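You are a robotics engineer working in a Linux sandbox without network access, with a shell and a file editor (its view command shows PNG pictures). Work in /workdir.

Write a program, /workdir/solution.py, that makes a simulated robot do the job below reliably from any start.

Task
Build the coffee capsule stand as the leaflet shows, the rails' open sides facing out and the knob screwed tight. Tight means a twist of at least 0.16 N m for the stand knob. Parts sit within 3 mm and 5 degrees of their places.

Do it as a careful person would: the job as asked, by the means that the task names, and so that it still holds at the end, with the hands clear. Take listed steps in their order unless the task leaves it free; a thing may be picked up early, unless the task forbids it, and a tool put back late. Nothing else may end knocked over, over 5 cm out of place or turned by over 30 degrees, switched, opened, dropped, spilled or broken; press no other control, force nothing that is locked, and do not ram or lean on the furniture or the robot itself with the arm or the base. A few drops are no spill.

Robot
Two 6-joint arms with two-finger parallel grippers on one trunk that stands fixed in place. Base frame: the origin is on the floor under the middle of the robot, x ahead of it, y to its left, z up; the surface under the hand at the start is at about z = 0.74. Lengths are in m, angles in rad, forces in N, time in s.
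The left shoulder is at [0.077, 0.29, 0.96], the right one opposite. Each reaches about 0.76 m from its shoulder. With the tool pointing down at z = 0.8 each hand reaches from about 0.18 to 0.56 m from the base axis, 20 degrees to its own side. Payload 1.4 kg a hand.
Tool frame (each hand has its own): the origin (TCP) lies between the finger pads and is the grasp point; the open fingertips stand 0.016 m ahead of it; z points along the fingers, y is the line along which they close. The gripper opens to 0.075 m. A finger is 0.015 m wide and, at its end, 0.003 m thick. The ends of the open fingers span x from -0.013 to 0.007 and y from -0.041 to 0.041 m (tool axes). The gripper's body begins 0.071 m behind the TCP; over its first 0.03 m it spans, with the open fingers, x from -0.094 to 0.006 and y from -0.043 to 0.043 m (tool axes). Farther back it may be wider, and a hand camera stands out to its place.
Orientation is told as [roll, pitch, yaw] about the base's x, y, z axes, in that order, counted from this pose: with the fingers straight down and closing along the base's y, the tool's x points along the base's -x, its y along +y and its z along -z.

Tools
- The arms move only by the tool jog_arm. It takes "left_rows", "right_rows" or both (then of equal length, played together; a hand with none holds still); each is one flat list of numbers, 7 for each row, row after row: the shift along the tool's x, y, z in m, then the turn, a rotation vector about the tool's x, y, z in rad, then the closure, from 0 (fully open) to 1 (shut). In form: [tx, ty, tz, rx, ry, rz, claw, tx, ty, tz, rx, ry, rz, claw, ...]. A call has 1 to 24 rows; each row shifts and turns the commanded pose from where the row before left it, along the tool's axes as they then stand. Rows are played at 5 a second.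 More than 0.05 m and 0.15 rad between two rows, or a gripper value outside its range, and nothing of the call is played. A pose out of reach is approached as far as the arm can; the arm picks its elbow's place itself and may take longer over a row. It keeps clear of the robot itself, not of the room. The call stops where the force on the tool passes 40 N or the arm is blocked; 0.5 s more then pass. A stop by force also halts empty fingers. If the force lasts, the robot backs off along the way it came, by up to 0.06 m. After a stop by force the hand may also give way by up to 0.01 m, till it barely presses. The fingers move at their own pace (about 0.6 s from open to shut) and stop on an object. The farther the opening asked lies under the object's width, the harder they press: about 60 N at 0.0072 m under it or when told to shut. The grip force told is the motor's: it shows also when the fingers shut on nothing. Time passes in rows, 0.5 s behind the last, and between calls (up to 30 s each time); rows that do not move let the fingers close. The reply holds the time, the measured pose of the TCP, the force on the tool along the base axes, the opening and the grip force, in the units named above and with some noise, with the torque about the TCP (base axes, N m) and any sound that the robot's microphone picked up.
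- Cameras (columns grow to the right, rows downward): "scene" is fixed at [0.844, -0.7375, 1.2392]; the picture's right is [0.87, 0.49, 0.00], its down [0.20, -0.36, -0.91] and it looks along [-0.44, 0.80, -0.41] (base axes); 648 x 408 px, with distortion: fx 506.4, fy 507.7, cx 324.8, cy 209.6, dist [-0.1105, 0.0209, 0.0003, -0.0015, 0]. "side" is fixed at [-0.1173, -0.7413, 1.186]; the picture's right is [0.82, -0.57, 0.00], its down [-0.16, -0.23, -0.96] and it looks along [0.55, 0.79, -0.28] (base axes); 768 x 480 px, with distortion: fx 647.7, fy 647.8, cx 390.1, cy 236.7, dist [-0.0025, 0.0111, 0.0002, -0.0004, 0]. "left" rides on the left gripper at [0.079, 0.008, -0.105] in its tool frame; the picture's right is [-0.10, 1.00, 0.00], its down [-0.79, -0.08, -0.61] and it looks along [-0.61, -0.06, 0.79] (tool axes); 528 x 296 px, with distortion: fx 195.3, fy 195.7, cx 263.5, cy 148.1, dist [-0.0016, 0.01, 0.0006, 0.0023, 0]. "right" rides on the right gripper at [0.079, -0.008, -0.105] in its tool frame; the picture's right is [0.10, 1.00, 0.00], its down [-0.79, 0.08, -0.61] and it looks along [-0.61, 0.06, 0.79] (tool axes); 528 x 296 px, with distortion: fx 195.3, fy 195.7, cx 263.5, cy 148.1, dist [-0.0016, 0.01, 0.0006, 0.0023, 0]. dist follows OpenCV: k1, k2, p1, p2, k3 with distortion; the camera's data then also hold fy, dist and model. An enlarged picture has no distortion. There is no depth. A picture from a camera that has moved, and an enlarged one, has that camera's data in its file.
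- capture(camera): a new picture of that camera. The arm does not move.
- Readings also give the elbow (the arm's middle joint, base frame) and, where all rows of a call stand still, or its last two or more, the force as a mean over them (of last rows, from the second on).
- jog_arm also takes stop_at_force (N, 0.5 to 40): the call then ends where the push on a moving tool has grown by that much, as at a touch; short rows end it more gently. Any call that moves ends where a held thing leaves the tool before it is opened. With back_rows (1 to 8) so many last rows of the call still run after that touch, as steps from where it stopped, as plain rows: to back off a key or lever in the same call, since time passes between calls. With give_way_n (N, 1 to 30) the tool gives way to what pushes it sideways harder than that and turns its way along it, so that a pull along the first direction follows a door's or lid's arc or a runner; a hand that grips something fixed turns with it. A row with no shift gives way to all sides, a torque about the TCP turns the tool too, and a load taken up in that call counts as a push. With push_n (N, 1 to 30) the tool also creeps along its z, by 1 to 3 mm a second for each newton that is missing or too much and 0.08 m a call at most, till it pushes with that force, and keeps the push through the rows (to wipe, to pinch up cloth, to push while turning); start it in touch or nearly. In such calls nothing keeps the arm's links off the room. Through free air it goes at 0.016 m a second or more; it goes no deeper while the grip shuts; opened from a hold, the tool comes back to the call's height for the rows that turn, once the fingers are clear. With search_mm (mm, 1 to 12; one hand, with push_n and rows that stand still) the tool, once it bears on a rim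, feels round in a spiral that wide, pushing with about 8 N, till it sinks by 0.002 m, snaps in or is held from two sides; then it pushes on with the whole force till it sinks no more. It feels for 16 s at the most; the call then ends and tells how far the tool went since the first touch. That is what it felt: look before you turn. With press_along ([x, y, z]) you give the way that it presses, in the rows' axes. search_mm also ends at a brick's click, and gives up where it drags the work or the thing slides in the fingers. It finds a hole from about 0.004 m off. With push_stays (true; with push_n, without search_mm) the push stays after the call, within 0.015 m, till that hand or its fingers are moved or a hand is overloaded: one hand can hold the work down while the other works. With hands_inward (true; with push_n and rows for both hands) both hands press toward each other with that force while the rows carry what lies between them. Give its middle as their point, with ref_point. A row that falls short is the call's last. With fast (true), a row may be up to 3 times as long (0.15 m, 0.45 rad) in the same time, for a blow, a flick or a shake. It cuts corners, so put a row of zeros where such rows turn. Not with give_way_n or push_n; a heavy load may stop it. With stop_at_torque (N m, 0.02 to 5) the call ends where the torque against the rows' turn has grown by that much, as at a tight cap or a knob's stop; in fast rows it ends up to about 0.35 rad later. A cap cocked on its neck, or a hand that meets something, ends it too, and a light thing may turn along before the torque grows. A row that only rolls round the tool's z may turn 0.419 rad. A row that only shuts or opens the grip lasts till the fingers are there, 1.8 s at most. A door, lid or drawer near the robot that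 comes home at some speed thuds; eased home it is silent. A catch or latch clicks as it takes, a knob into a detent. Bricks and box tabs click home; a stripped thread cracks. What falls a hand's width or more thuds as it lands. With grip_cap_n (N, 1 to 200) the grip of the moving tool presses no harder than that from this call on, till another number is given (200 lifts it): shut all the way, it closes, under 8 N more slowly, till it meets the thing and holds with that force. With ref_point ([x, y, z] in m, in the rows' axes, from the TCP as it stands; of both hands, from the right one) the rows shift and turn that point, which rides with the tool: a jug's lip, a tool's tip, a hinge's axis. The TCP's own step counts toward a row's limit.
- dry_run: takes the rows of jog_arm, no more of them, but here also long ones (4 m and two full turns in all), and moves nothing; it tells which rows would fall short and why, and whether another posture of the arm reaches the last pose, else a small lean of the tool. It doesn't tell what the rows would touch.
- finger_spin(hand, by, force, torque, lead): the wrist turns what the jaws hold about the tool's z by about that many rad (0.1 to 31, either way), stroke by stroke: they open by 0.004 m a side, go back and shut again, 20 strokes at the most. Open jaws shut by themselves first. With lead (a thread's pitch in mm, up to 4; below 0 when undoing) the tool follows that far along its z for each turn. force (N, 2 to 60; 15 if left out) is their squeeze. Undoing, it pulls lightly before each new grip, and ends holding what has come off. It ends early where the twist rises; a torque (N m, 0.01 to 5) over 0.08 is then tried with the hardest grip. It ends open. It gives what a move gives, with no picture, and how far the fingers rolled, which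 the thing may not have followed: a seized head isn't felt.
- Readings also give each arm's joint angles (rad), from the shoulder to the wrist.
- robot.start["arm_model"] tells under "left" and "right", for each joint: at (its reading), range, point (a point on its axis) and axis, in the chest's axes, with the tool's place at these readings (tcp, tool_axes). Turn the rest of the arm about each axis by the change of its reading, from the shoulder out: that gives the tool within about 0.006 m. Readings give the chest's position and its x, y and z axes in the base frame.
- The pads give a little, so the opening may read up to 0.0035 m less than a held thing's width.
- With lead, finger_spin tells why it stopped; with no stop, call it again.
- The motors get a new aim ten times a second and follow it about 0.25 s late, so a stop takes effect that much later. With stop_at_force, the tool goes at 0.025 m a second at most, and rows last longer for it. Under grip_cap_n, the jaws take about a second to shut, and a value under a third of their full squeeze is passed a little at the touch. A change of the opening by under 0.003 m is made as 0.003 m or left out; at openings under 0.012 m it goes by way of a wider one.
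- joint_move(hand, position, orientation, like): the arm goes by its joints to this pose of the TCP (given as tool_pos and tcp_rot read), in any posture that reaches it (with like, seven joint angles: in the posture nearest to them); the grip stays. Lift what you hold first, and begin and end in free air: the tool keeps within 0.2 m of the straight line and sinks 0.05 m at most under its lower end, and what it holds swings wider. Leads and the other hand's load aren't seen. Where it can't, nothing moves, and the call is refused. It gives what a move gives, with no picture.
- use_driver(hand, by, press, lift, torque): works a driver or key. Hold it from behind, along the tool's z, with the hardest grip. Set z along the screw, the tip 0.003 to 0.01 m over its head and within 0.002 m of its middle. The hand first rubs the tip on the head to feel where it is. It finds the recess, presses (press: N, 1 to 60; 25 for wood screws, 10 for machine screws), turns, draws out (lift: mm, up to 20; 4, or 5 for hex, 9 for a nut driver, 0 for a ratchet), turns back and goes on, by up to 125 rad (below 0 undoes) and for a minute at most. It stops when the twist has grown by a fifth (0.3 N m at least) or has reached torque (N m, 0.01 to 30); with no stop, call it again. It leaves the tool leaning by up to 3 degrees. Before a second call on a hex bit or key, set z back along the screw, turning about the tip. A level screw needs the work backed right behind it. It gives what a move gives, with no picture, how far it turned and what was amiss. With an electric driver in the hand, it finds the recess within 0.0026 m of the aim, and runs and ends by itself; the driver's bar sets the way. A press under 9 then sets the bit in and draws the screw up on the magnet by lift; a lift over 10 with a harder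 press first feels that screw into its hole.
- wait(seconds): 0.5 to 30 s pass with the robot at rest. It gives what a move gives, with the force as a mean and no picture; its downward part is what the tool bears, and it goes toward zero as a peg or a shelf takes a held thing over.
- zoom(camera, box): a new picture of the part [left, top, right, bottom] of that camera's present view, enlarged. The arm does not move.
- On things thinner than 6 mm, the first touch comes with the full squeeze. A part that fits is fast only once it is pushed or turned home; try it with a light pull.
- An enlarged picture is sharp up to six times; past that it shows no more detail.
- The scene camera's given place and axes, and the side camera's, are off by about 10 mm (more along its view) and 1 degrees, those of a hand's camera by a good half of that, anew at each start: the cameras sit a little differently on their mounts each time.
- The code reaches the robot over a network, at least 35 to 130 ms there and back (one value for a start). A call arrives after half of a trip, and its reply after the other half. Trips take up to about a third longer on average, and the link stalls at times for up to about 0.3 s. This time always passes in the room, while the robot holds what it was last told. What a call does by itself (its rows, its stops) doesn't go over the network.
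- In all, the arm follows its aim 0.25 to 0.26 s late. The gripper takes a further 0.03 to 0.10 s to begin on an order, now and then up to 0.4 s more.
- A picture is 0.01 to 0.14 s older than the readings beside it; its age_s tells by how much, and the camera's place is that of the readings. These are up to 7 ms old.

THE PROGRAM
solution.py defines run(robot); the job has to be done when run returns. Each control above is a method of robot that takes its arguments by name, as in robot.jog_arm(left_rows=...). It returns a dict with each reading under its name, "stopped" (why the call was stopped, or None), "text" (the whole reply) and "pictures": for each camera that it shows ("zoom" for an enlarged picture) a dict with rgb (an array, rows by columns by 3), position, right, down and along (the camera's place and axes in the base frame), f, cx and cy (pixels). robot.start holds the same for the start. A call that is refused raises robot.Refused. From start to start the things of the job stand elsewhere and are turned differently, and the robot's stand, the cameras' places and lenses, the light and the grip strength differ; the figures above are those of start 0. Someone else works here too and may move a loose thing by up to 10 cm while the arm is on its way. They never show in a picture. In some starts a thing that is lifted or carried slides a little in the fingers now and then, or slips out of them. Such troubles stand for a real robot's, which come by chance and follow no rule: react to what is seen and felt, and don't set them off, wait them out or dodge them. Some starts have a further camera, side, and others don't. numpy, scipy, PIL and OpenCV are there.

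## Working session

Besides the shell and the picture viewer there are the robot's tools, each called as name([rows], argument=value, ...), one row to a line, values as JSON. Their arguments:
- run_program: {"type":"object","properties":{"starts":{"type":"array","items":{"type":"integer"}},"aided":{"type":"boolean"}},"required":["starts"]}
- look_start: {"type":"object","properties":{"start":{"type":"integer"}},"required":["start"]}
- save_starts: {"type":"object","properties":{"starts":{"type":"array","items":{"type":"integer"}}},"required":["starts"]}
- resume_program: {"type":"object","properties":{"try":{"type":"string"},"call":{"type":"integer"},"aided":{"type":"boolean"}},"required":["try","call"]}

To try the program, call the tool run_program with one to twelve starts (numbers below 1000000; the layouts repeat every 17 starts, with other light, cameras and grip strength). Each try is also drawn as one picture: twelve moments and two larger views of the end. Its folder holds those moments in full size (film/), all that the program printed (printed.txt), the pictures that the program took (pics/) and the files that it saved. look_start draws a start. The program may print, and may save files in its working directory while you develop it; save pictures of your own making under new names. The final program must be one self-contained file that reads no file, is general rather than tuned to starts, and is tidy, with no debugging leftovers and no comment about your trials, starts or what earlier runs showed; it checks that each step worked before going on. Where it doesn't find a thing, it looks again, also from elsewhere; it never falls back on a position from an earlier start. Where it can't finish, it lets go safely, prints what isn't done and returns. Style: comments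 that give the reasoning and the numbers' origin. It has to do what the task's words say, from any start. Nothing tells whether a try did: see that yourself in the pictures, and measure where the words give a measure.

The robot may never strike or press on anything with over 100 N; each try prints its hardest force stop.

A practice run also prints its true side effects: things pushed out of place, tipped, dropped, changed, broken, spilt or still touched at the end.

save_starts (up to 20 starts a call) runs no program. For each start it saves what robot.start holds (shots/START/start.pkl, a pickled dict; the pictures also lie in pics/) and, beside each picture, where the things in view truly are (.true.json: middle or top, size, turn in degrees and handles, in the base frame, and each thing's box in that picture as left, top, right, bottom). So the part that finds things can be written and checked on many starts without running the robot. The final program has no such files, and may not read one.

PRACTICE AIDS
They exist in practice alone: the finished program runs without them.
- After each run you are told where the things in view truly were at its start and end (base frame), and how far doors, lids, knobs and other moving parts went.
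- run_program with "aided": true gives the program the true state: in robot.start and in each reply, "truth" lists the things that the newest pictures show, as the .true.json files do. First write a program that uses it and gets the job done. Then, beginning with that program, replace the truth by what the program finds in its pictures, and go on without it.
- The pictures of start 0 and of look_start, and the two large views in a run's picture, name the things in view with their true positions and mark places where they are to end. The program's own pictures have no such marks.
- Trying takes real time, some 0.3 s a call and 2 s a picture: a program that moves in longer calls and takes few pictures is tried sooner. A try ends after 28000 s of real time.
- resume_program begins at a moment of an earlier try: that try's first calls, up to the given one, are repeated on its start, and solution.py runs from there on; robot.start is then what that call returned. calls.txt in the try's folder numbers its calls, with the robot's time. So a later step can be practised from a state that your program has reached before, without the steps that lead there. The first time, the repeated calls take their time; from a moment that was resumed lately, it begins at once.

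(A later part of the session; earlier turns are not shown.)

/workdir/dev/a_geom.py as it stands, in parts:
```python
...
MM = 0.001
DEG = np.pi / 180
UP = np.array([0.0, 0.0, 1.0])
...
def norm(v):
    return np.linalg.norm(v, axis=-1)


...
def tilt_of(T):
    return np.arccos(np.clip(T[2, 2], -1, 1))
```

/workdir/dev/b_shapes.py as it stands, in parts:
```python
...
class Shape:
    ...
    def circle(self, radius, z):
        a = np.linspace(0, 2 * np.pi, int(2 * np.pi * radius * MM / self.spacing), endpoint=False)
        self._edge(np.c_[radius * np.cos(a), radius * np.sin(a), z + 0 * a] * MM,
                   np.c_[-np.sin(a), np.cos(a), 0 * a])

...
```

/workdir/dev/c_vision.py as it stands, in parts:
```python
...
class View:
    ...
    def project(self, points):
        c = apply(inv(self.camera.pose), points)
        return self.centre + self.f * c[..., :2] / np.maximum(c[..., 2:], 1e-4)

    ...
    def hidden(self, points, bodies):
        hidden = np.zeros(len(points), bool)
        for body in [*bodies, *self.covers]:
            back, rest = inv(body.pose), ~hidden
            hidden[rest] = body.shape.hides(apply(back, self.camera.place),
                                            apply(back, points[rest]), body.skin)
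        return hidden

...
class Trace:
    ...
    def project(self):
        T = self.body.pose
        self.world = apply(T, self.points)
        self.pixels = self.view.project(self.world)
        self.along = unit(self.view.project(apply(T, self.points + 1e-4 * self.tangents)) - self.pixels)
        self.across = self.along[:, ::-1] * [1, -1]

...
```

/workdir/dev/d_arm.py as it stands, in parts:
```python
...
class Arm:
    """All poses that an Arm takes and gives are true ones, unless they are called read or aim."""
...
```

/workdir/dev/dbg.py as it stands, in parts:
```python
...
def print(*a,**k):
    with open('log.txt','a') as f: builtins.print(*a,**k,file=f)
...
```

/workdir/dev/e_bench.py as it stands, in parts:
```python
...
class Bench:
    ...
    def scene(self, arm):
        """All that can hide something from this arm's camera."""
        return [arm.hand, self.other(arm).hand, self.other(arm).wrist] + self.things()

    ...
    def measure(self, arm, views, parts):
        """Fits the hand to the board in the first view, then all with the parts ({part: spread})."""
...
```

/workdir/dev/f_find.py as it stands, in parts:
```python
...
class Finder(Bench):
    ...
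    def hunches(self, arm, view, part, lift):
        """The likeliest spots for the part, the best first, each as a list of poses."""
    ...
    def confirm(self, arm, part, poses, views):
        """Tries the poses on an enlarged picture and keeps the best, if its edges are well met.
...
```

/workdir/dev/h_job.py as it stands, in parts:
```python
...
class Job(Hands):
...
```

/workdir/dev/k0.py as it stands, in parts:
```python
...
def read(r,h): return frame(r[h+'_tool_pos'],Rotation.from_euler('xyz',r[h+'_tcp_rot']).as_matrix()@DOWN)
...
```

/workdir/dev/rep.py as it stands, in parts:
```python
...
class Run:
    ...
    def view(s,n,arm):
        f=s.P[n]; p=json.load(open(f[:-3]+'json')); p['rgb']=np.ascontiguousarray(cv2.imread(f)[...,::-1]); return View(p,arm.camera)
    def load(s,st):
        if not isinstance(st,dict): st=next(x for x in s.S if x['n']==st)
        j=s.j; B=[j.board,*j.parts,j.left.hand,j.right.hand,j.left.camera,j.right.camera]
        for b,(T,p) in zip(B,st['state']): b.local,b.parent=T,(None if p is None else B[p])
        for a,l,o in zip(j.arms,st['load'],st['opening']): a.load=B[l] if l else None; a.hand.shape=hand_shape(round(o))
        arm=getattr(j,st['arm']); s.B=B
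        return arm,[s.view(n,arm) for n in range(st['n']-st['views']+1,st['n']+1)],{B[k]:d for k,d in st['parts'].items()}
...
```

View /workdir/v/a.png

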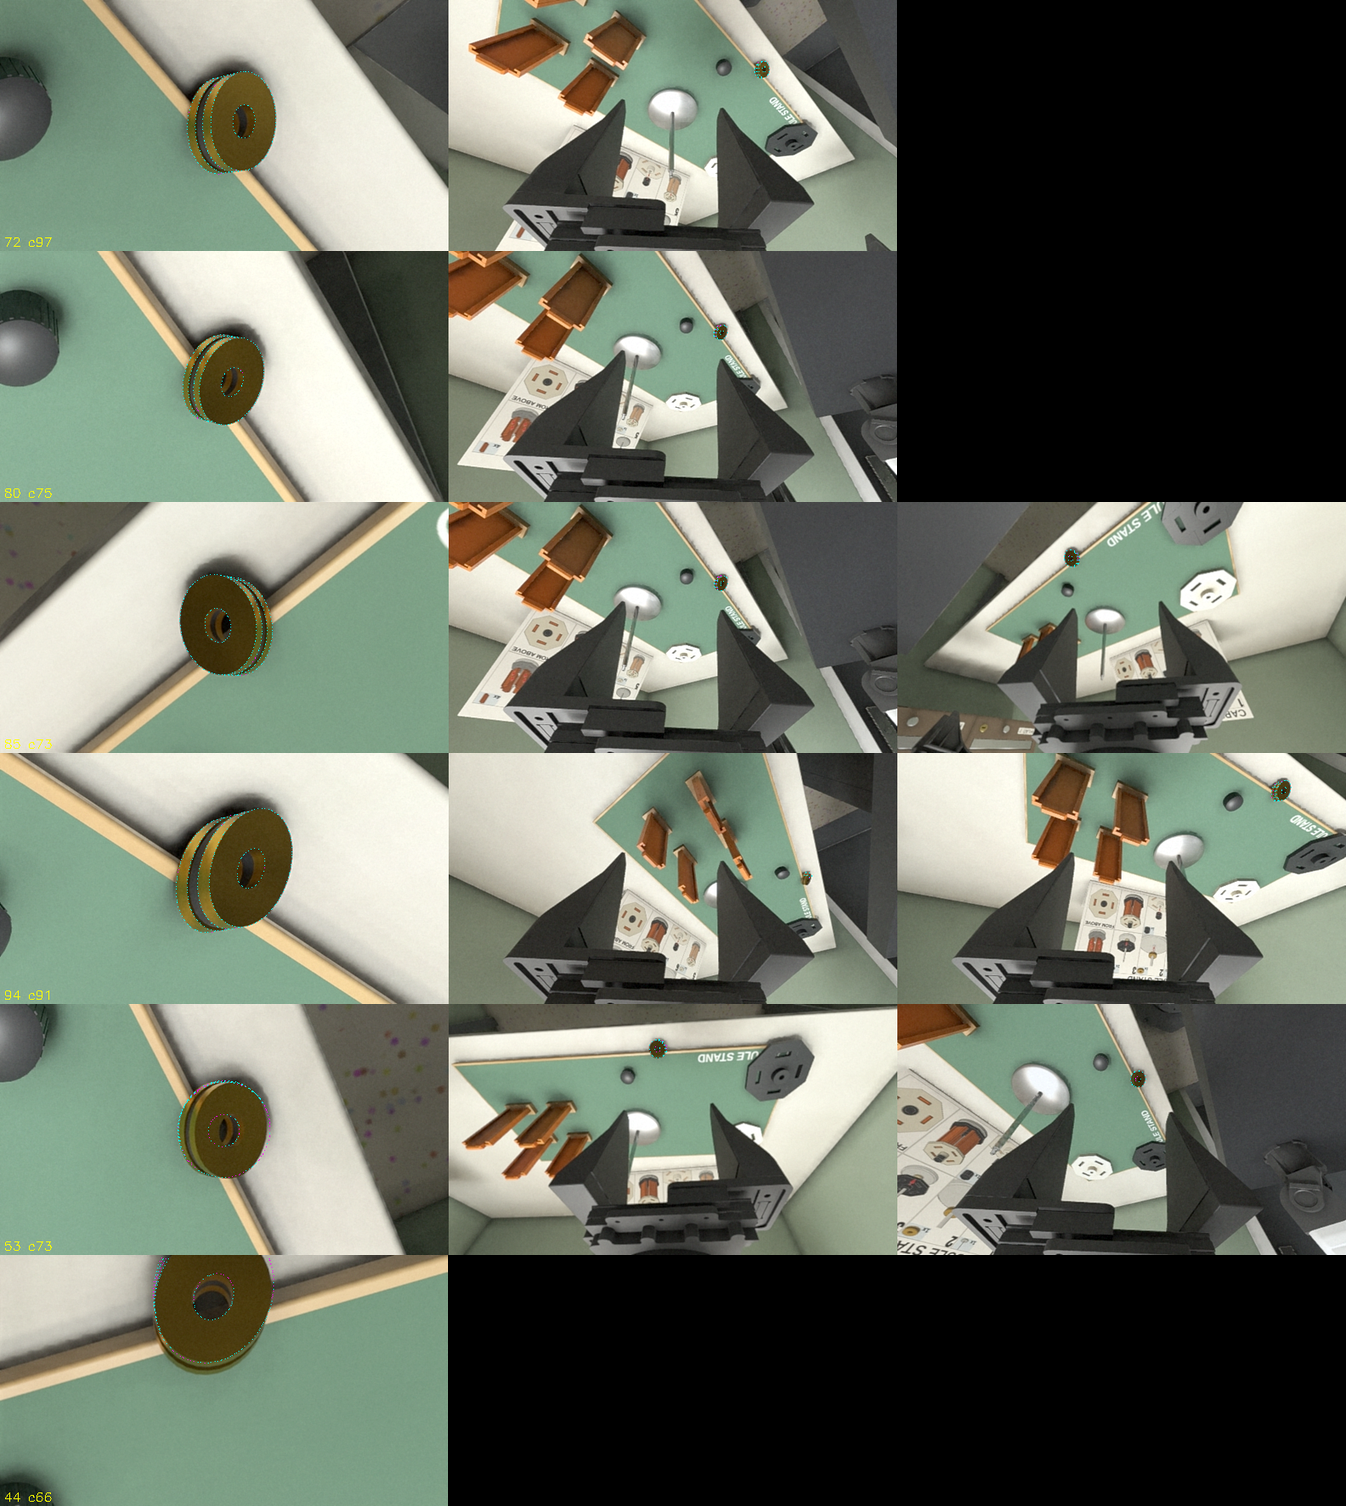

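run_program(starts=[111])

```text
start 111: the program ran to its end; ended at 117 s after 97 calls; force stops 0; side effects: none; picture: runs/028_start111/film.png
truly, at the start (base frame, m): thrust bearing middle [0.265, 0.074, 0.754], turned 81.0 degrees; black stand disc middle [0.325, 0.32, 0.764], turned -174.0 degrees; capsule rail middle [0.478, -0.17, 0.821], turned -90.0 degrees; capsule rail middle [0.478, -0.27, 0.821], turned -90.0 degrees; capsule rail middle [0.378, -0.17, 0.821], turned -90.0 degrees; capsule rail middle [0.378, -0.27, 0.821], turned -90.0 degrees; cream stand disc middle [0.521, 0.278, 0.764], turned -156.0 degrees; stand knob middle [0.312, 0.007, 0.763], turned -42.0 degrees; green work board middle [0.43, 0.0, 0.752], turned -90.0 degrees; capsule stand foot middle [0.46, 0.0, 0.845], turned -90.0 degrees
truly, at the end (base frame, m): thrust bearing middle [0.265, 0.074, 0.754], turned 81.0 degrees; black stand disc middle [0.325, 0.32, 0.764], turned -174.0 degrees; capsule rail middle [0.478, -0.17, 0.821], turned -90.0 degrees; capsule rail middle [0.478, -0.27, 0.821], turned -90.0 degrees; capsule rail middle [0.378, -0.17, 0.821], turned -90.0 degrees; capsule rail middle [0.378, -0.27, 0.821], turned -90.0 degrees; cream stand disc middle [0.521, 0.278, 0.764], turned -156.0 degrees; stand knob middle [0.312, 0.007, 0.763], turned -42.0 degrees; letter box door of flat 8 middle [0.292, -0.596, 1.007], turned to 0.0 degrees (shut 0.0, open 88.0); letter flap of flat 8 middle [0.292, -0.596, 1.04], turned to -0.0 degrees (shut 0.0, open 80.0); letter box door of flat 6 middle [0.292, -0.596, 1.132], turned to 0.0 degrees (shut 0.0, open 88.0); letter flap of flat 6 middle [0.292, -0.596, 1.165], turned to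 -0.0 degrees (shut 0.0, open 80.0); letter box lock of flat 7 middle [0.462, -0.61, 0.99], turned to 0.0 degrees (shut 0.0, open 90.0); letter box lock of flat 5 middle [0.462, -0.61, 1.115], turned to 0.0 degrees (shut 0.0, open 90.0); letter box door of flat 7 middle [0.562, -0.596, 1.007], turned to 0.0 degrees (shut 0.0, open 88.0); letter flap of flat 7 middle [0.562, -0.596, 1.04], turned to -0.0 degrees (shut 0.0, open 80.0)
truly, parts that move: letter box door of flat 8 turns from 0 (shut) to 88 (open) degrees: 0 at the start, 0 to 0 on the way, 0 at the end; letter flap of flat 8 turns from 0 (shut) to 80 (open) degrees: -0 at the start, -0 to -0 on the way, -0 at the end; letter box door of flat 6 turns from 0 (shut) to 88 (open) degrees: 0 at the start, 0 to 0 on the way, 0 at the end; letter flap of flat 6 turns from 0 (shut) to 80 (open) degrees: -0 at the start, -0 to -0 on the way, -0 at the end; letter box lock of flat 7 turns from 0 (shut) to 90 (open) degrees: 0 at the start, 0 to 0 on the way, 0 at the end; letter box lock of flat 5 turns from 0 (shut) to 90 (open) degrees: 0 at the start, 0 to 0 on the way, 0 at the end; letter box lock of flat 8 turns from 0 (shut) to 90 (open) degrees: 0 at the start, 0 to 0 on the way, 0 at the end; letter box lock of flat 6 turns from 0 (shut) to 90 (open) degrees: 0 at the start, 0 to 0 on the way, 0 at the end
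```

```bash
cd /workdir && cat dev/rep.py; cat dev/t16.py dev/t15.py dev/t14.py; ls runs | tail -3; ls runs/*/pics -d; ls runs/028_start111/pics | head; cat dev/a_geom.py
```

```text
"""replay of recorded states"""
import pickle,glob,json,time,sys,os
exec(''.join(open(f).read() for f in sorted(glob.glob('/workdir/dev/[a-h]_*.py'))))
np.set_printoptions(precision=1,suppress=True,linewidth=200)
SC=np.r_[[MM]*3,[DEG]*3]
class R: start=pickle.load(open('/workdir/shots/1/start.pkl','rb'))
class Run:
    def __init__(s,name):
        s.d='/workdir/runs/'+name; s.S=[]; f=open(s.d+'/states.pkl','rb')
        while True:
            try: s.S.append(pickle.load(f))
            except EOFError: break
        s.P=dict(zip([int(l.split()[0]) for l in open(s.d+'/calls.txt') if 'zoom' in l],sorted(glob.glob(s.d+'/pics/*_zoom.png'),key=lambda p:int(os.path.basename(p).split('_')[0]))))
        s.j=Job(R)
    def view(s,n,arm):
        f=s.P[n]; p=json.load(open(f[:-3]+'json')); p['rgb']=np.ascontiguousarray(cv2.imread(f)[...,::-1]); return View(p,arm.camera)
    def load(s,st):
        if not isinstance(st,dict): st=next(x for x in s.S if x['n']==st)
        j=s.j; B=[j.board,*j.parts,j.left.hand,j.right.hand,j.left.camera,j.right.camera]
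        for b,(T,p) in zip(B,st['state']): b.local,b.parent=T,(None if p is None else B[p])
        for a,l,o in zip(j.arms,st['load'],st['opening']): a.load=B[l] if l else None; a.hand.shape=hand_shape(round(o))
        arm=getattr(j,st['arm']); s.B=B
        return arm,[s.view(n,arm) for n in range(st['n']-st['views']+1,st['n']+1)],{B[k]:d for k,d in st['parts'].items()}
def draw(view,traces):
    im=(255*(view.rgb/255.)**.8).astype(np.uint8)
    for t in traces:
        if t.view is view:
            for p,h in zip(t.pixels,t.hits()):
                x,y=np.round(p).astype(int)
                if 0<=x<im.shape[1] and 0<=y<im.shape[0]: im[y,x]=(0,255,255) if h else (255,0,255)
    return im
exec(open('/workdir/dev/rep.py').read()); import resource
r=Run('015_start17'); j=r.j
L=[l for l in open(r.d+'/log.txt') if 'first_fix' in l]
for a,l in zip(j.arms,L): a.mat_colour=np.array(l.split('mat [')[1].split(']')[0].split(),float)
arm,(view,),parts=r.load(624); part,=parts; t=time.time(); H=j.hunches(arm,view,part,0); print(len(H),'%.0fs'%(time.time()-t),resource.getrusage(0).ru_maxrss//1024,'MB')
exec(open('/workdir/dev/rep.py').read())
for d in sorted(glob.glob('/workdir/runs/01[2-5]*')):
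    if not os.path.exists(d+'/states.pkl'): continue
    L=[l.split() for l in open(d+'/log.txt') if 'find_mount' in l]
    for l in L:
        if float(l[2])>.95: continue
        r=Run(os.path.basename(d)); n=int(l[0][1:-1]); st=next(s for s in r.S if s['n']>n); arm,_,_=r.load(st)
        v=r.view(n,arm); old=arm.camera.local
        p=json.load(open(r.P[st['n']][:-3]+'json')); arm.told_mount=inv(st['read'])@camera_pose(p)
        t=time.time(); ok=r.j.find_mount(arm,[v]); tr=Trace(v,Body("f",arm.hand.shape,frame(),arm.hand),[]); tr.match(2)
        print(d[-11:],n,l[2][:4],'->%.2f'%share_met([tr]),offset(old,arm.camera.local)[:3]/MM,offset(arm.told_mount,arm.camera.local)/SC,'%.1fs'%(time.time()-t))
from rep import *
import re,collections
for name in sys.argv[1:]:
    r=Run(name); j=r.j; mats=[np.array(re.findall(r'mat \[(.*?)\]',l)[0].split(),float) for l in open(r.d+'/log.txt') if 'first_fix True' in l]
    D=collections.defaultdict(list)
    for st in r.S:
        if st['n']>245: break
        arm,V,_=r.load(st); v=V[0]; mat=np.log(mats[arm is j.right]+8)
        for p in j.parts:
            if p.known:
                X=p.outline; X=X.mean(0)+.85*(X-X.mean(0)); px=v.project(X); ok=v.inside(px)&~v.hidden(X,[b for b in j.scene(arm) if b is not p])
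                if ok.mean()>.6:
                    c=np.log(sample(v.rgb,px[ok])+8.)-mat
                    D[p.name].append((np.median(c[:,0]-c[:,2]),np.median(c[:,1]),np.median(c[:,0]-c[:,1])))
    print(name,mats)
    for k in sorted(D): a=np.array(D[k]); print('   %-10s'%k,len(a),' '.join('%5.2f..%5.2f'%(a[:,i].min(),a[:,i].max()) for i in range(3)))
027_start111
027_start112
028_start111
runs/028_start111/pics
000_left.json
000_left.png
000_right.json
000_right.png
000_scene.json
000_scene.png
000_side.json
000_side.png
003_zoom.json
003_zoom.png
"""Builds the coffee capsule stand: bearing, black disc, four rails, cream disc and knob.

The fits leave about 0.5 mm, while the arms' readings are off by millimetres and degrees. So all
is measured with the hand cameras, by fitting models of the parts to the pictures: the hand
against the board, each part where it lies, and the part in the fingers together with its seat.
Each part is looked at again once it is in. After any mishap the hand is emptied, the stand is
checked, and the part is looked for afresh.

Lengths are in m and angles in rad unless said otherwise; a pose is a 4 x 4 matrix.
"""

import contextlib
import functools
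import heapq
import itertools

import cv2
import numpy as np
from numpy.linalg import inv
from scipy.optimize import least_squares
from scipy.spatial import ConvexHull, KDTree
from scipy.spatial.transform import Rotation

MM = 0.001
DEG = np.pi / 180
UP = np.array([0.0, 0.0, 1.0])


# ---------------------------------------------------------------------------
# Rigid motions
# ---------------------------------------------------------------------------

def rot(vector):
    return cv2.Rodrigues(np.asarray(vector, float))[0]


def rotvec(R):
    return Rotation.from_matrix(R).as_rotvec()


def frame(place=(0, 0, 0), R=np.eye(3)):
    T = np.eye(4)
    T[:3, :3], T[:3, 3] = R, place
    return T


def upright(place, yaw=0.0):
    return frame(place, rot([0, 0, yaw]))


def apply(T, points):
    return np.asarray(points, float) @ T[:3, :3].T + T[:3, 3]


def nudged(T, step):
    """T shifted by step[:3] and turned about its own origin by step[3:], in outer axes."""
    return frame(T[:3, 3] + step[:3], rot(step[3:]) @ T[:3, :3])


def offset(A, B):
    """The step that nudges A to B."""
    return np.r_[B[:3, 3] - A[:3, 3], rotvec(B[:3, :3] @ A[:3, :3].T)]


def raised(T, height):
    return frame(height * UP) @ T


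def norm(v):
    return np.linalg.norm(v, axis=-1)


def unit(v):
    return v / np.maximum(norm(v), 1e-12)[..., None]


def wrap(angle, period=2 * np.pi):
    return (angle + period / 2) % period - period / 2


def bearing_of(v):
    return np.arctan2(v[1], v[0])


def level(angle):
    return np.array([np.cos(angle), np.sin(angle), 0.0])


def tilt_of(T):
    return np.arccos(np.clip(T[2, 2], -1, 1))
```

```bash
cd /workdir && cat > dev/t17.py <<'E'
exec(open('/workdir/dev/rep.py').read())
# per search view: hunches for the bearing, and what confirm makes of the next close-ups
r=Run(sys.argv[1]); j=r.j
L=[l for l in open(r.d+'/log.txt') if 'first_fix True' in l]
for a,l in zip(j.arms,L): a.mat_colour=np.array(l.split('mat [')[1].split(']')[0].split(),float)
truth=np.array([.2585,.0637,.754])
ims=[]
for k,st in enumerate(r.S):
    if st['n']<36: continue
    arm,V,parts=r.load(st); j.measure(arm,V,{}); v=r.view(st['n']+1,arm)
    px=v.project(truth); H=j.hunches(arm,v,j.ring,0)
    nxt=r.S[k+1]['n'] if k+1<len(r.S) else 999
    Z=[n for n in r.P if st['n']+1<n<nxt]
    print(st['n'],arm.side,px,'d %.2f'%norm(truth-v.camera.place),'hid',v.hidden(truth[None]+.006*UP,j.scene(arm))[0],[(np.round(h[0][:3,3]/MM).astype(int).tolist(),[int(round(tilt_of(p)/DEG)) for p in h]) for h in H],Z)
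    im=v.rgb.copy(); cv2.circle(im,tuple(px.astype(int)),16,(255,0,255),1); cv2.putText(im,str(st['n']),(4,290),0,.6,(255,255,0),1); ims.append(im)
while len(ims)%3: ims.append(0*ims[0])
cv2.imwrite('/workdir/v/a.png',np.vstack([np.hstack(ims[i:i+3]) for i in range(0,len(ims),3)])[...,::-1])
E
python3 dev/t17.py 028_start111; sed -n '/def ring_shape/,/^def disc/p' dev/b_shapes.py; sed -n '/def knob_shape/,/^def /p' dev/b_shapes.py
```

```text
39 left [217.9  28.3] d 0.35 hid False [([292, -285, 768], [90, 90, 90, 90, 90, 90]), ([469, -328, 762], [40, 40, 20, 40]), ([422, -210, 768], [90, 90, 90, 90, 90]), ([279, -200, 768], [90, 40, 40, 0, 40, 40])] []
42 left [219.5  26.6] d 0.33 hid False [([449, -93, 768], [90, 90, 90, 90, 90]), ([382, -5, 768], [90, 40, 0, 20, 20, 40]), ([532, -10, 768], [90, 90, 90]), ([252, 190, 740], [0, 40, 20, 40, 20, 20])] [44]
46 left [215.5  23.5] d 0.34 hid False [([509, -458, 750], [40, 40, 40, 40, 40, 40]), ([302, 100, 752], [0, 20, 20, 20, 20, 20]), ([417, -138, 768], [90, 90, 20, 40, 90, 40]), ([402, -193, 762], [40, 90, 20, 0, 20, 40])] [48]
51 right [411.7  42.3] d 0.40 hid False [([539, -518, 756], [90, 90, 90, 90, 90, 90]), ([352, -115, 762], [40, 0, 20, 40, 40, 20]), ([324, -433, 756], [90, 90, 0, 90, 20, 90]), ([292, -403, 750], [40, 40, 20, 20, 20, 0])] [53]
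56 left [220.7  25.9] d 0.34 hid False [([569, 160, 768], [90, 90, 90, 90, 90, 90]), ([504, 465, 756], [90, 90, 40, 40, 40, 90]), ([352, 107, 762], [40, 40, 40, 20, 20, 40]), ([527, 165, 762], [40, 20, 40, 0, 20, 20])] [58]
61 right [425.   45.4] d 0.32 hid False [([484, -55, 762], [40, 40, 40, 20, 40, 90]), ([517, -95, 768], [90, 90, 90, 40, 40, 0]), ([414, -105, 768], [90, 90, 90, 90, 90, 90]), ([424, 60, 768], [90, 90, 90, 90, 90, 90])] [63]
66 left [212.   33.4] d 0.36 hid False [([327, -338, 768], [90, 90, 90, 90, 90, 90]), ([372, -400, 756], [90, 90, 90, 90, 90, 90]), ([524, 27, 768], [90, 40, 40, 20, 90, 40]), ([472, -403, 756], [90, 90, 40, 90, 90, 90])] []
70 right [401.3  39.9] d 0.38 hid False [([372, -478, 750], [40, 40, 40, 40, 40, 90]), ([302, -388, 756], [90, 90, 90, 90, 90, 20]), ([317, -438, 756], [90, 90, 90, 90, 90, 90]), ([304, -200, 768], [90, 90, 90, 90, 0, 0])] [72]
74 right [404.1  37.7] d 0.38 hid False [([514, -58, 768], [90, 90, 40, 90, 90, 40]), ([399, -143, 768], [90, 90, 90]), ([287, -105, 768], [90, 0, 20, 20, 40, 20]), ([324, -55, 768], [90, 90, 90, 90, 40, 40])] [76]
79 left [215.4  29.3] d 0.35 hid False [([349, 32, 762], [40, 20, 40, 40, 0, 20])] [81]
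84 right [404.5  36.4] d 0.38 hid False [([324, -68, 768], [90, 90, 90, 90, 90, 90]), ([272, -173, 768], [90, 40, 40]), ([244, -168, 745], [20, 40, 40, 40, 20, 40]), ([324, -28, 762], [40, 40, 90, 90, 90, 90])] []
88 left [226.1  25.4] d 0.34 hid False [([419, -208, 768], [90, 0, 20, 40, 90, 40]), ([424, -180, 762], [40, 20]), ([507, -18, 752], [0, 40, 20])] []
92 right [406.4  43.6] d 0.37 hid False [([319, -158, 768], [90, 90, 90, 90, 90, 0]), ([269, -275, 768], [90, 0, 90, 20, 0, 20]), ([339, -393, 756], [90, 90, 90, 90, 90, 90]), ([359, -280, 768], [90, 90, 90])] []
def ring_shape():
    s = Shape(0.4)
    for radius, z in ((16, 0), (16, 3.1), (16, 5.9), (16, 9), (5.4, 9)):
        s.circle(radius, z)
    s.block(polygon(16), 0, 9)
    return s


def knob_shape():
    s = Shape(0.4)
    s.circle(14, 0)
    s.circle(14, 17.9)
    s.barrel(14.2, 0, 17.9)
    s.crest(9, 21.95)
    s.solid([(*c, z) for r, z in ((14, 0), (14, 17.9), (9, 21.95)) for c in polygon(r)])
    return s


@functools.cache
def hand_shape(opening):
    """In the tool's frame. The outline of the fingers serves to find the camera's mount."""
    s = Shape(0.5)
    for side in (-1, 1):
        def at(x, thickness, z):
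            return x, side * (opening / 2 + thickness), z
        s.line(at(6.5, 2.55, 15), at(6.5, 7.45, -11.8), at(6.5, 15, -30))
        s.line(at(-6.85, 0.1, 15), at(-22.8, 0.3, -4), at(-39.6, 1.6, -24))
        s.line(at(5.5, 0.1, 16), at(-5, 0.1, 16))
        s.line(at(6, 0.2, 15.8), at(6, 1.7, 15.8))
        sections = [(-6, 2.4, 16), (-30, 7.5, -12), (-70, 26, -50), (-94, 28, -58)]
        for pair in itertools.pairwise(sections):
            s.solid([at(x, t, z) for back, thickness, z in pair for x in (back, 6.5) for t in (0, thickness)])
    s.block(oblong(-95, 7, -opening / 2 - 30, opening / 2 + 30), -71, -52)
    s.block(oblong(-95, 7, -45, 45), -102, -57)
    return s


def wrist_shape():
    """In the tool's frame: the wrist, the camera's bar and the camera."""
    s = Shape()
    s.block([(x - 44, y) for x, y in polygon(34, 8)], -200, -100)
    s.block(oblong(-20, 85, -12, 12), -128, -110)
    s.block(oblong(70, 108, -23, 23), -135, -96)
    return s


@functools.cache
def link_shapes():
    """The forearm's lower half, and the link after it with its motor. Each ends at z = 0."""
    forearm, knuckle = Shape(), Shape()
    forearm.block(polygon(38, 8), -120, 30)
    knuckle.block(oblong(-95, -25, -32, 32), -60, 32)
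    return forearm, knuckle
def knob_shape():
    s = Shape(0.4)
    s.circle(14, 0)
    s.circle(14, 17.9)
    s.barrel(14.2, 0, 17.9)
    s.crest(9, 21.95)
    s.solid([(*c, z) for r, z in ((14, 0), (14, 17.9), (9, 21.95)) for c in polygon(r)])
    return s


@functools.cache
def hand_shape(opening):Traceback (most recent call last):
  File "/workdir/dev/t17.py", line 10, in <module>
    arm,V,parts=r.load(st); j.measure(arm,V,{}); v=r.view(st['n']+1,arm)
                                                   ~~~~~~^^^^^^^^^^^^^^^
  File "<string>", line 16, in view
KeyError: 97
```

View /workdir/v/a.png

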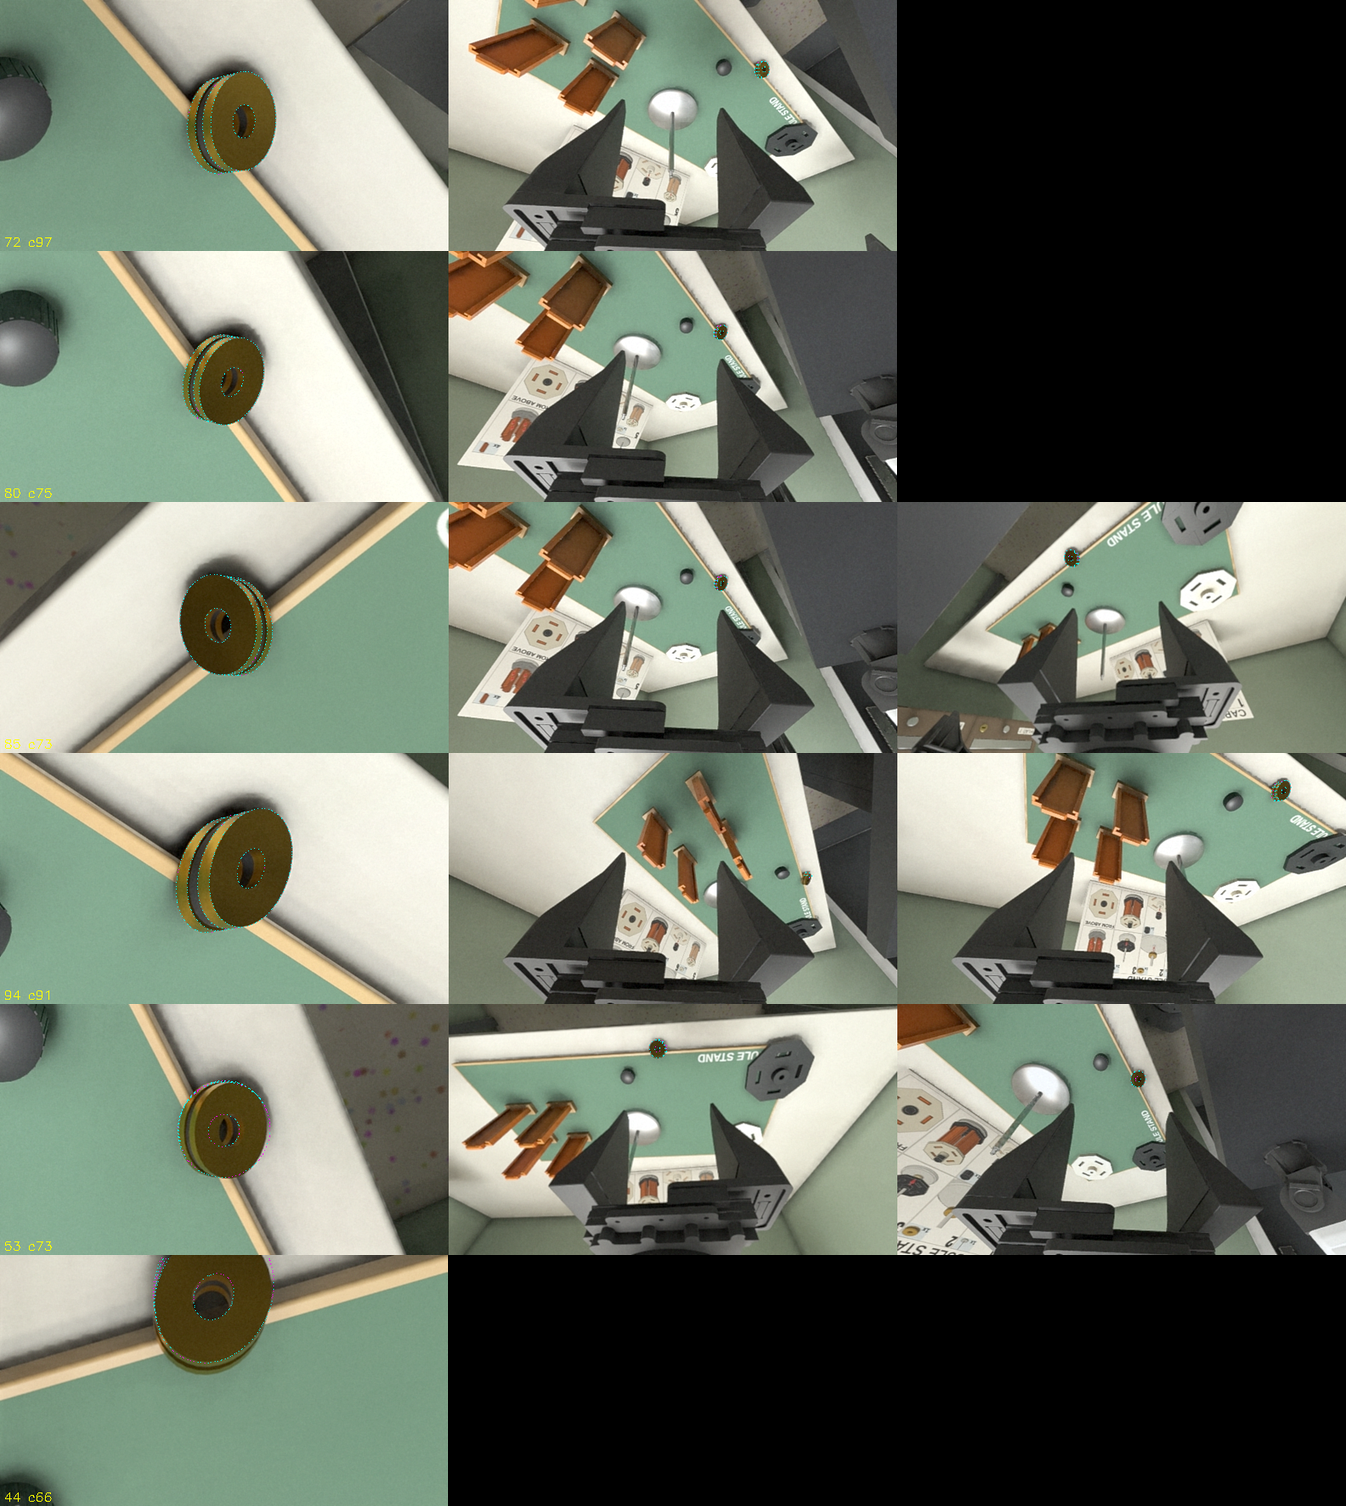

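```bash
cd /workdir && grep -c zoom runs/028_start111/calls.txt; ls runs/028_start111/pics/*_zoom.png | wc -l; ls runs/028_start111/pics/*.png | xargs -n1 basename | tr '\n' ' '; tr '\n' ';' < runs/028_start111/calls.txt | cut -c1-1500; cat runs/028_start111/pics/003_zoom.json
```

```text
62
62
000_left.png 000_right.png 000_scene.png 000_side.png 003_zoom.png 006_zoom.png 007_zoom.png 009_zoom.png 011_zoom.png 012_zoom.png 015_zoom.png 016_zoom.png 018_zoom.png 020_zoom.png 021_zoom.png 022_zoom.png 024_zoom.png 025_zoom.png 026_zoom.png 027_zoom.png 028_zoom.png 029_zoom.png 030_zoom.png 032_zoom.png 033_zoom.png 037_zoom.png 038_zoom.png 039_zoom.png 040_zoom.png 041_zoom.png 042_zoom.png 045_zoom.png 046_zoom.png 048_zoom.png 049_zoom.png 051_zoom.png 053_zoom.png 054_zoom.png 055_zoom.png 060_zoom.png 061_zoom.png 062_zoom.png 066_zoom.png 067_zoom.png 068_zoom.png 072_zoom.png 073_zoom.png 074_zoom.png 078_zoom.png 079_zoom.png 083_zoom.png 084_zoom.png 085_zoom.png 088_zoom.png 089_zoom.png 090_zoom.png 094_zoom.png 095_zoom.png 096_zoom.png 100_zoom.png 101_zoom.png 104_zoom.png 105_zoom.png 109_zoom.png 110_zoom.png 114_zoom.png 1 1.9 s jog_arm;2 3.7 s jog_arm;3 3.7 s zoom;4 5.5 s jog_arm;5 5.6 s zoom;6 6.4 s zoom;7 8.0 s jog_arm;8 8.0 s zoom;9 9.8 s jog_arm;10 9.9 s zoom;11 10.1 s zoom;12 11.8 s jog_arm;13 11.9 s zoom;14 12.7 s zoom;15 14.4 s jog_arm;16 14.5 s zoom;17 16.2 s jog_arm;18 16.3 s zoom;19 16.6 s zoom;20 16.9 s zoom;21 17.3 s zoom;22 17.4 s zoom;23 17.8 s zoom;24 19.3 s zoom;25 20.2 s zoom;26 21.8 s zoom;27 22.5 s zoom;28 23.1 s zoom;29 23.4 s zoom;30 26.5 s jog_arm;31 29.2 s jog_arm;32 29.2 s zoom;33 29.5 s zoom;34 32.1 s zoom;35 33.2 s zoom;36 34.1 s zoom;37 35.2 s zoom;38 37.6 s jog_arm;39 37.6 s zoom;40 37.9 s zoom;41 40.1 s jog_arm;42 40.1 s zoom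;43 40.4 s zoom;44 41.3 s zoom;45 44.3 s jog_arm;46 44.4 s zoom;47 44.6 s zoom;48 45.8 s zoom;49 49.8 s jog_arm;50 53.1 s jog_arm;51 53.1 s zoom;52 53.4 s zoom;53 54.5 s zoom;54 59.3 s jog_arm;55 62.4 s jog_arm;56 62.4 s zoom;57 62.7 s zoom;58 63.6 s zoom;59 68.2 s jog_arm;60 69.8 s jog_arm;61 69.8 s zoom;62 70.1 s zoom;63 71.0 s zoom;64 74.2 s jog_arm;65 76.5 s jog_arm;66 76.5 s zoom;67 76.8 s zoom;68 79.3 s jog_arm;69 82.0 s jog_arm;70 82.0 s zoom;71 82.3 s zoom;72 83.1 s zoom;73 86.2 s jog_arm;74 86.3 s zoom;75 86.5 s zoom;76 86.9 s zoom;77 90.3 s jog_arm;78 92.3 s jog_arm;79 92.4 s zoom;80 92.6 s zoom;81 93.5 s zoom;82 96.6 s jog_arm;83 98.8 s jog_arm;84 98.9 s zoom;85 99.0 s zoom;86 101.6 s jog_arm;87 103.8 s jog_arm;88 103.8 s zoom;89 104.0 s zoom;90 106.4 s jog_arm;91 109.0 s jog_arm;92 109.1 s zoom;93 109.3 s zoom;94 112.2 s jog_arm;9
{"position": [0.1948, 0.2668, 1.1059], "right": [0.0951, 0.9954, 0.0109], "down": [0.7361, -0.0778, 0.6723], "along": [0.6701, -0.0559, -0.7401], "f": 535.1, "cx": 247.9, "cy": 137.1, "age_s": 0.068}
```

```bash
cd /workdir && sed -i "s/    if st\['n'\]<36: continue/    if st['n']<36 or st['n']+1 not in r.P: continue/" dev/t17.py && python3 dev/t17.py 028_start111 | cut -c1-60 | head -3; grep -n "first_fix\|find_mount" runs/028_start111/log.txt; ls -la runs/028_start111/pics/*.png | head -20
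```

```text
39 left [217.9  28.3] d 0.35 hid False [([292, -285, 768], [
42 left [219.5  26.6] d 0.33 hid False [([449, -93, 768], [9
46 left [215.5  23.5] d 0.34 hid False [([509, -458, 750], [
1:[5] find_mount True [ 0.3 6.3 -9. 0. 0.1 -0.1] 
2:[6] first_fix True [ 5.7 10.2 -1.2 4.6 0.9 -3.4] mat [107. 144. 116.] 
5:[13] find_mount True [-7.1 3. 6.6 0.1 0.1 -0. ] 
6:[14] first_fix True [ -5.4 -13.9 0.4 -0.9 0.9 -1.8] mat [117. 158. 130.] 
-rw-r--r-- 1 agent agent 228404 Jan  1  1970 runs/028_start111/pics/000_left.png
-rw-r--r-- 1 agent agent 236987 Jan  1  1970 runs/028_start111/pics/000_right.png
-rw-r--r-- 1 agent agent 424653 Jan  1  1970 runs/028_start111/pics/000_scene.png
-rw-r--r-- 1 agent agent 598258 Jan  1  1970 runs/028_start111/pics/000_side.png
-rw-r--r-- 1 agent agent 214933 Jan  1  1970 runs/028_start111/pics/003_zoom.png
-rw-r--r-- 1 agent agent 211885 Jan  1  1970 runs/028_start111/pics/006_zoom.png
-rw-r--r-- 1 agent agent 229860 Jan  1  1970 runs/028_start111/pics/007_zoom.png
-rw-r--r-- 1 agent agent 234702 Jan  1  1970 runs/028_start111/pics/009_zoom.png
-rw-r--r-- 1 agent agent 229979 Jan  1  1970 runs/028_start111/pics/011_zoom.png
-rw-r--r-- 1 agent agent 227178 Jan  1  1970 runs/028_start111/pics/012_zoom.png
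-rw-r--r-- 1 agent agent 225333 Jan  1  1970 runs/028_start111/pics/015_zoom.png
-rw-r--r-- 1 agent agent 239585 Jan  1  1970 runs/028_start111/pics/016_zoom.png
-rw-r--r-- 1 agent agent 248652 Jan  1  1970 runs/028_start111/pics/018_zoom.png
-rw-r--r-- 1 agent agent 249794 Jan  1  1970 runs/028_start111/pics/020_zoom.png
-rw-r--r-- 1 agent agent 248496 Jan  1  1970 runs/028_start111/pics/021_zoom.png
-rw-r--r-- 1 agent agent 256639 Jan  1  1970 runs/028_start111/pics/022_zoom.png
-rw-r--r-- 1 agent agent 248660 Jan  1  1970 runs/028_start111/pics/024_zoom.png
-rw-r--r-- 1 agent agent 253134 Jan  1  1970 runs/028_start111/pics/025_zoom.png
-rw-r--r-- 1 agent agent 247441 Jan  1  1970 runs/028_start111/pics/026_zoom.png
-rw-r--r-- 1 agent agent 226053 Jan  1  1970 runs/028_start111/pics/027_zoom.png
```

View /workdir/v/a.png

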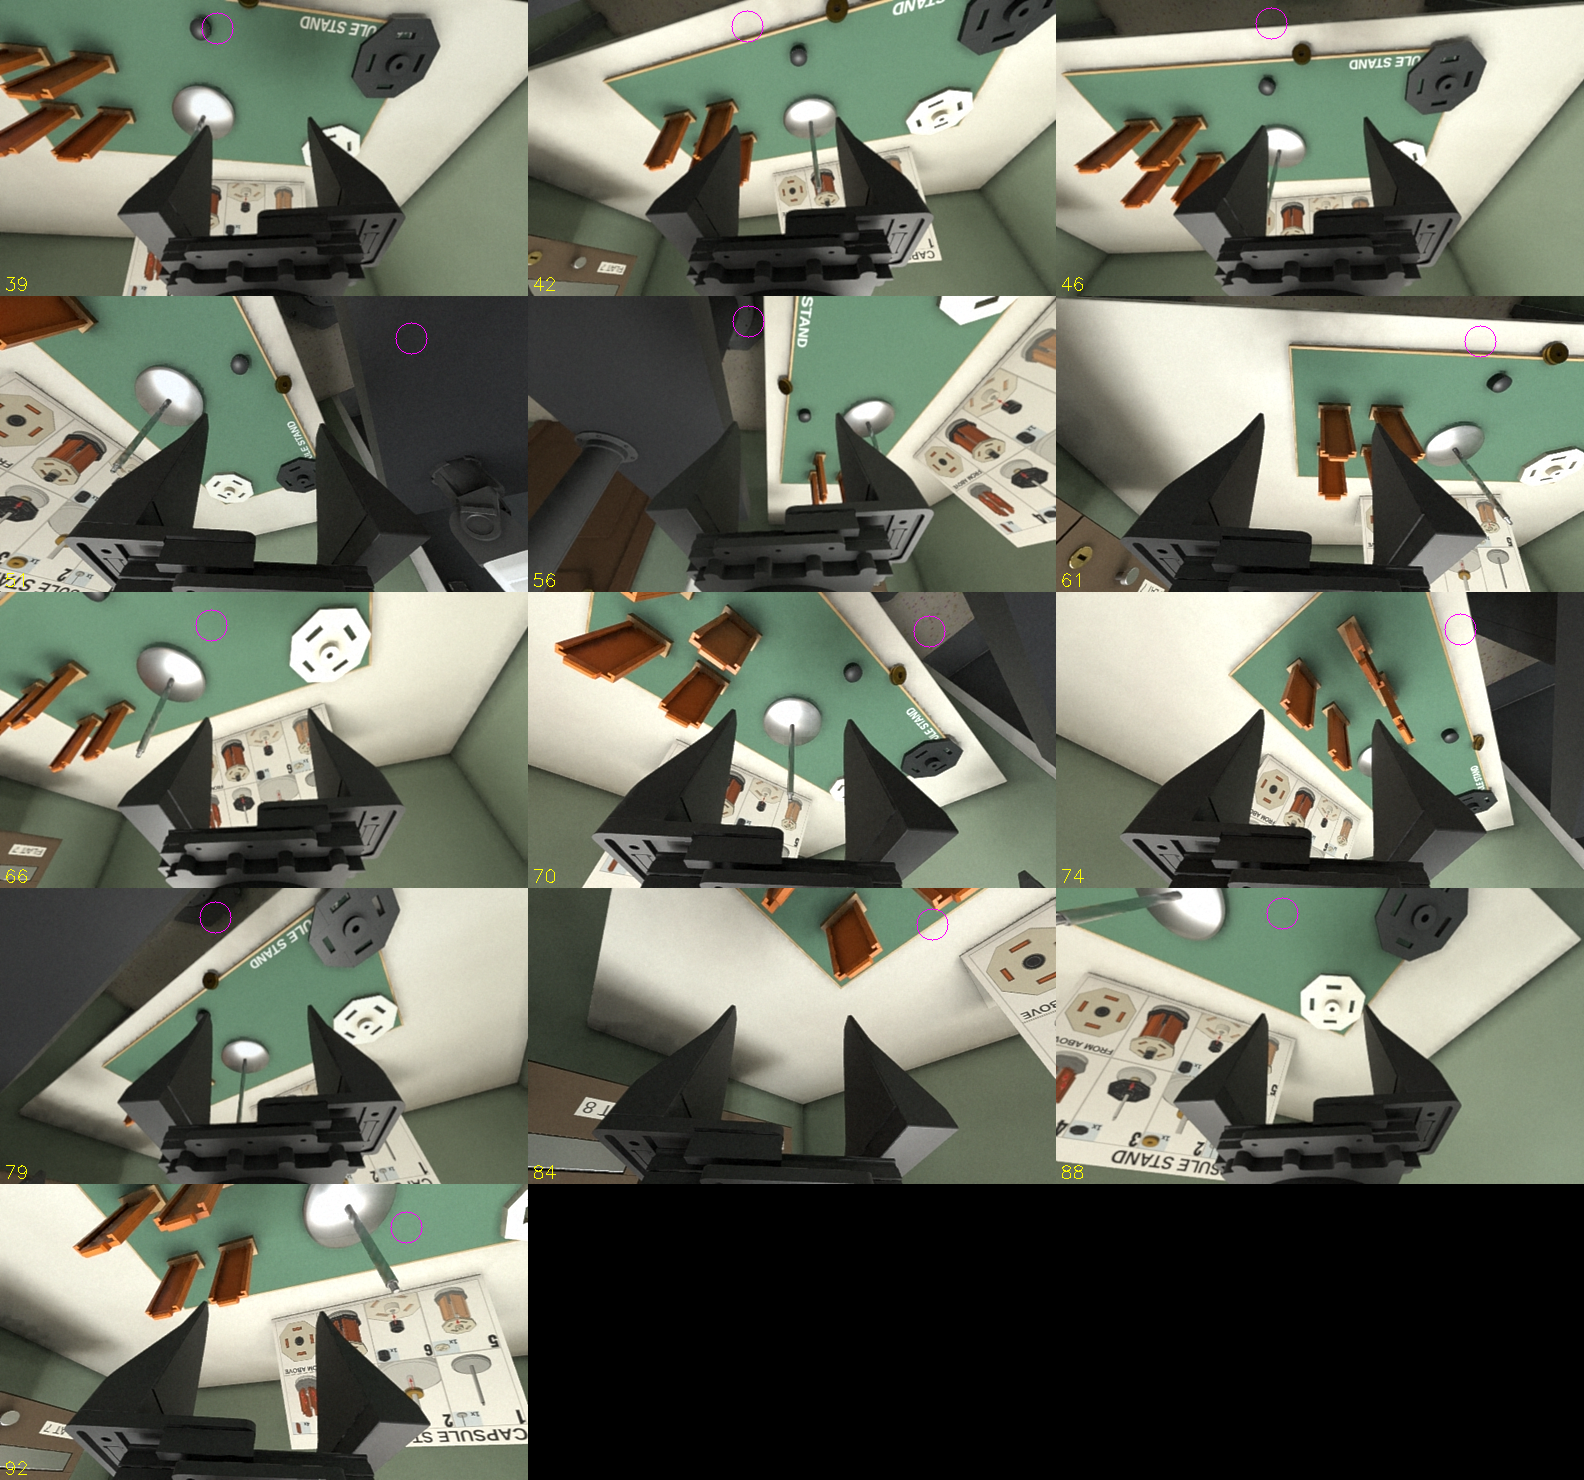

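```bash
cd /workdir && python3 - <<'E'
s=open('dev/rep.py').read()
s=s.replace("arm=getattr(j,st['arm']); s.B=B","arm=getattr(j,st['arm']); s.B=B; Arm.read=st['read']; arm.error.at=lambda read:st['err']")
s=s.replace("        s.j=Job(R)","        s.j=Job(R)\n        for a,l in zip(s.j.arms,[l for l in open(s.d+'/log.txt') if 'first_fix True' in l]): a.mat_colour=np.array(l.split('mat [')[1].split(']')[0].split(),float)")
open('dev/rep.py','w').write(s)
E
cat > dev/t17.py <<'E'
exec(open('/workdir/dev/rep.py').read())
r=Run(sys.argv[1]); j=r.j
truth=np.array([.2585,.0637,.754])
for k,st in enumerate(r.S):
    if st['n']<36 or st['n']+1 not in r.P: continue
    arm,V,parts=r.load(st); j.measure(arm,V,{}); v=r.view(st['n']+1,arm)
    px=v.project(truth); H=j.hunches(arm,v,j.ring,0)
    nxt=r.S[k+1]['n'] if k+1<len(r.S) else 999
    Z=[n for n in r.P if st['n']+1<n<nxt]
    print(st['n'],arm.side,px,'d %.2f'%norm(truth-v.camera.place),[(np.round(h[0][:3,3]/MM).astype(int).tolist(),[int(round(tilt_of(p)/DEG)) for p in h]) for h in H],Z)
    if H and Z:
        arm.picture=lambda pts=None: r.view(Z[0],arm)
        t=time.time(); ok=j.confirm(arm,j.ring,H[0],[v]); T=j.ring.pose if ok else j.ring.last_pose
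        print('     ',ok,None if T is None else (T[:3,3]/MM,round(tilt_of(T)/DEG)),'%.1fs'%(time.time()-t)); j.ring.last_pose=None
E
python3 dev/t17.py 028_start111
```

```text
39 left [247.4  -5.4] d 0.35 [] []
42 left [308.    5.6] d 0.35 [([264, 62, 762], [40, 40, 20, 40, 0, 20])] [44]
      False (array([265.9,  63.9, 749.4]), 40) 0.8s
46 left [244.7  54.1] d 0.36 [([259, 65, 740], [0, 20, 20, 20, 20, 40])] [48]
      False (array([261.8,  64.3, 748.5]), 40) 0.8s
51 right [282.9  87.9] d 0.37 [([259, 67, 740], [0, 20, 40, 40, 20, 40])] [53]
      False None 0.7s
56 left [257.1  89.6] d 0.40 [([254, 55, 756], [90, 40, 90, 40, 90, 40])] [58]
      False None 0.7s
61 right [499.1  57.8] d 0.51 [([262, 65, 750], [40, 90, 20, 0, 40, 40])] [63]
      False (array([261.5,  64. , 750.1]), 40) 0.8s
66 left [ 91.9 -88. ] d 0.37 [] []
70 right [369.7  82.8] d 0.40 [([259, 62, 750], [40, 0, 20, 90, 90, 20])] [72]
      False None 0.8s
74 right [422.1 150.7] d 0.56 [([269, 37, 768], [90, 90, 40, 90, 90, 40])] [76]
      False None 0.7s
79 left [209.8  93.1] d 0.40 [([259, 62, 750], [40, 40, 0, 20, 20, 20])] [81]
      False None 0.8s
84 right [ 301218.4 -817677.8] d 0.44 [] []
88 left [ 219.3 -175.6] d 0.36 [] []
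92 right [ 497.3 -401.7] d 0.35 [] []
```

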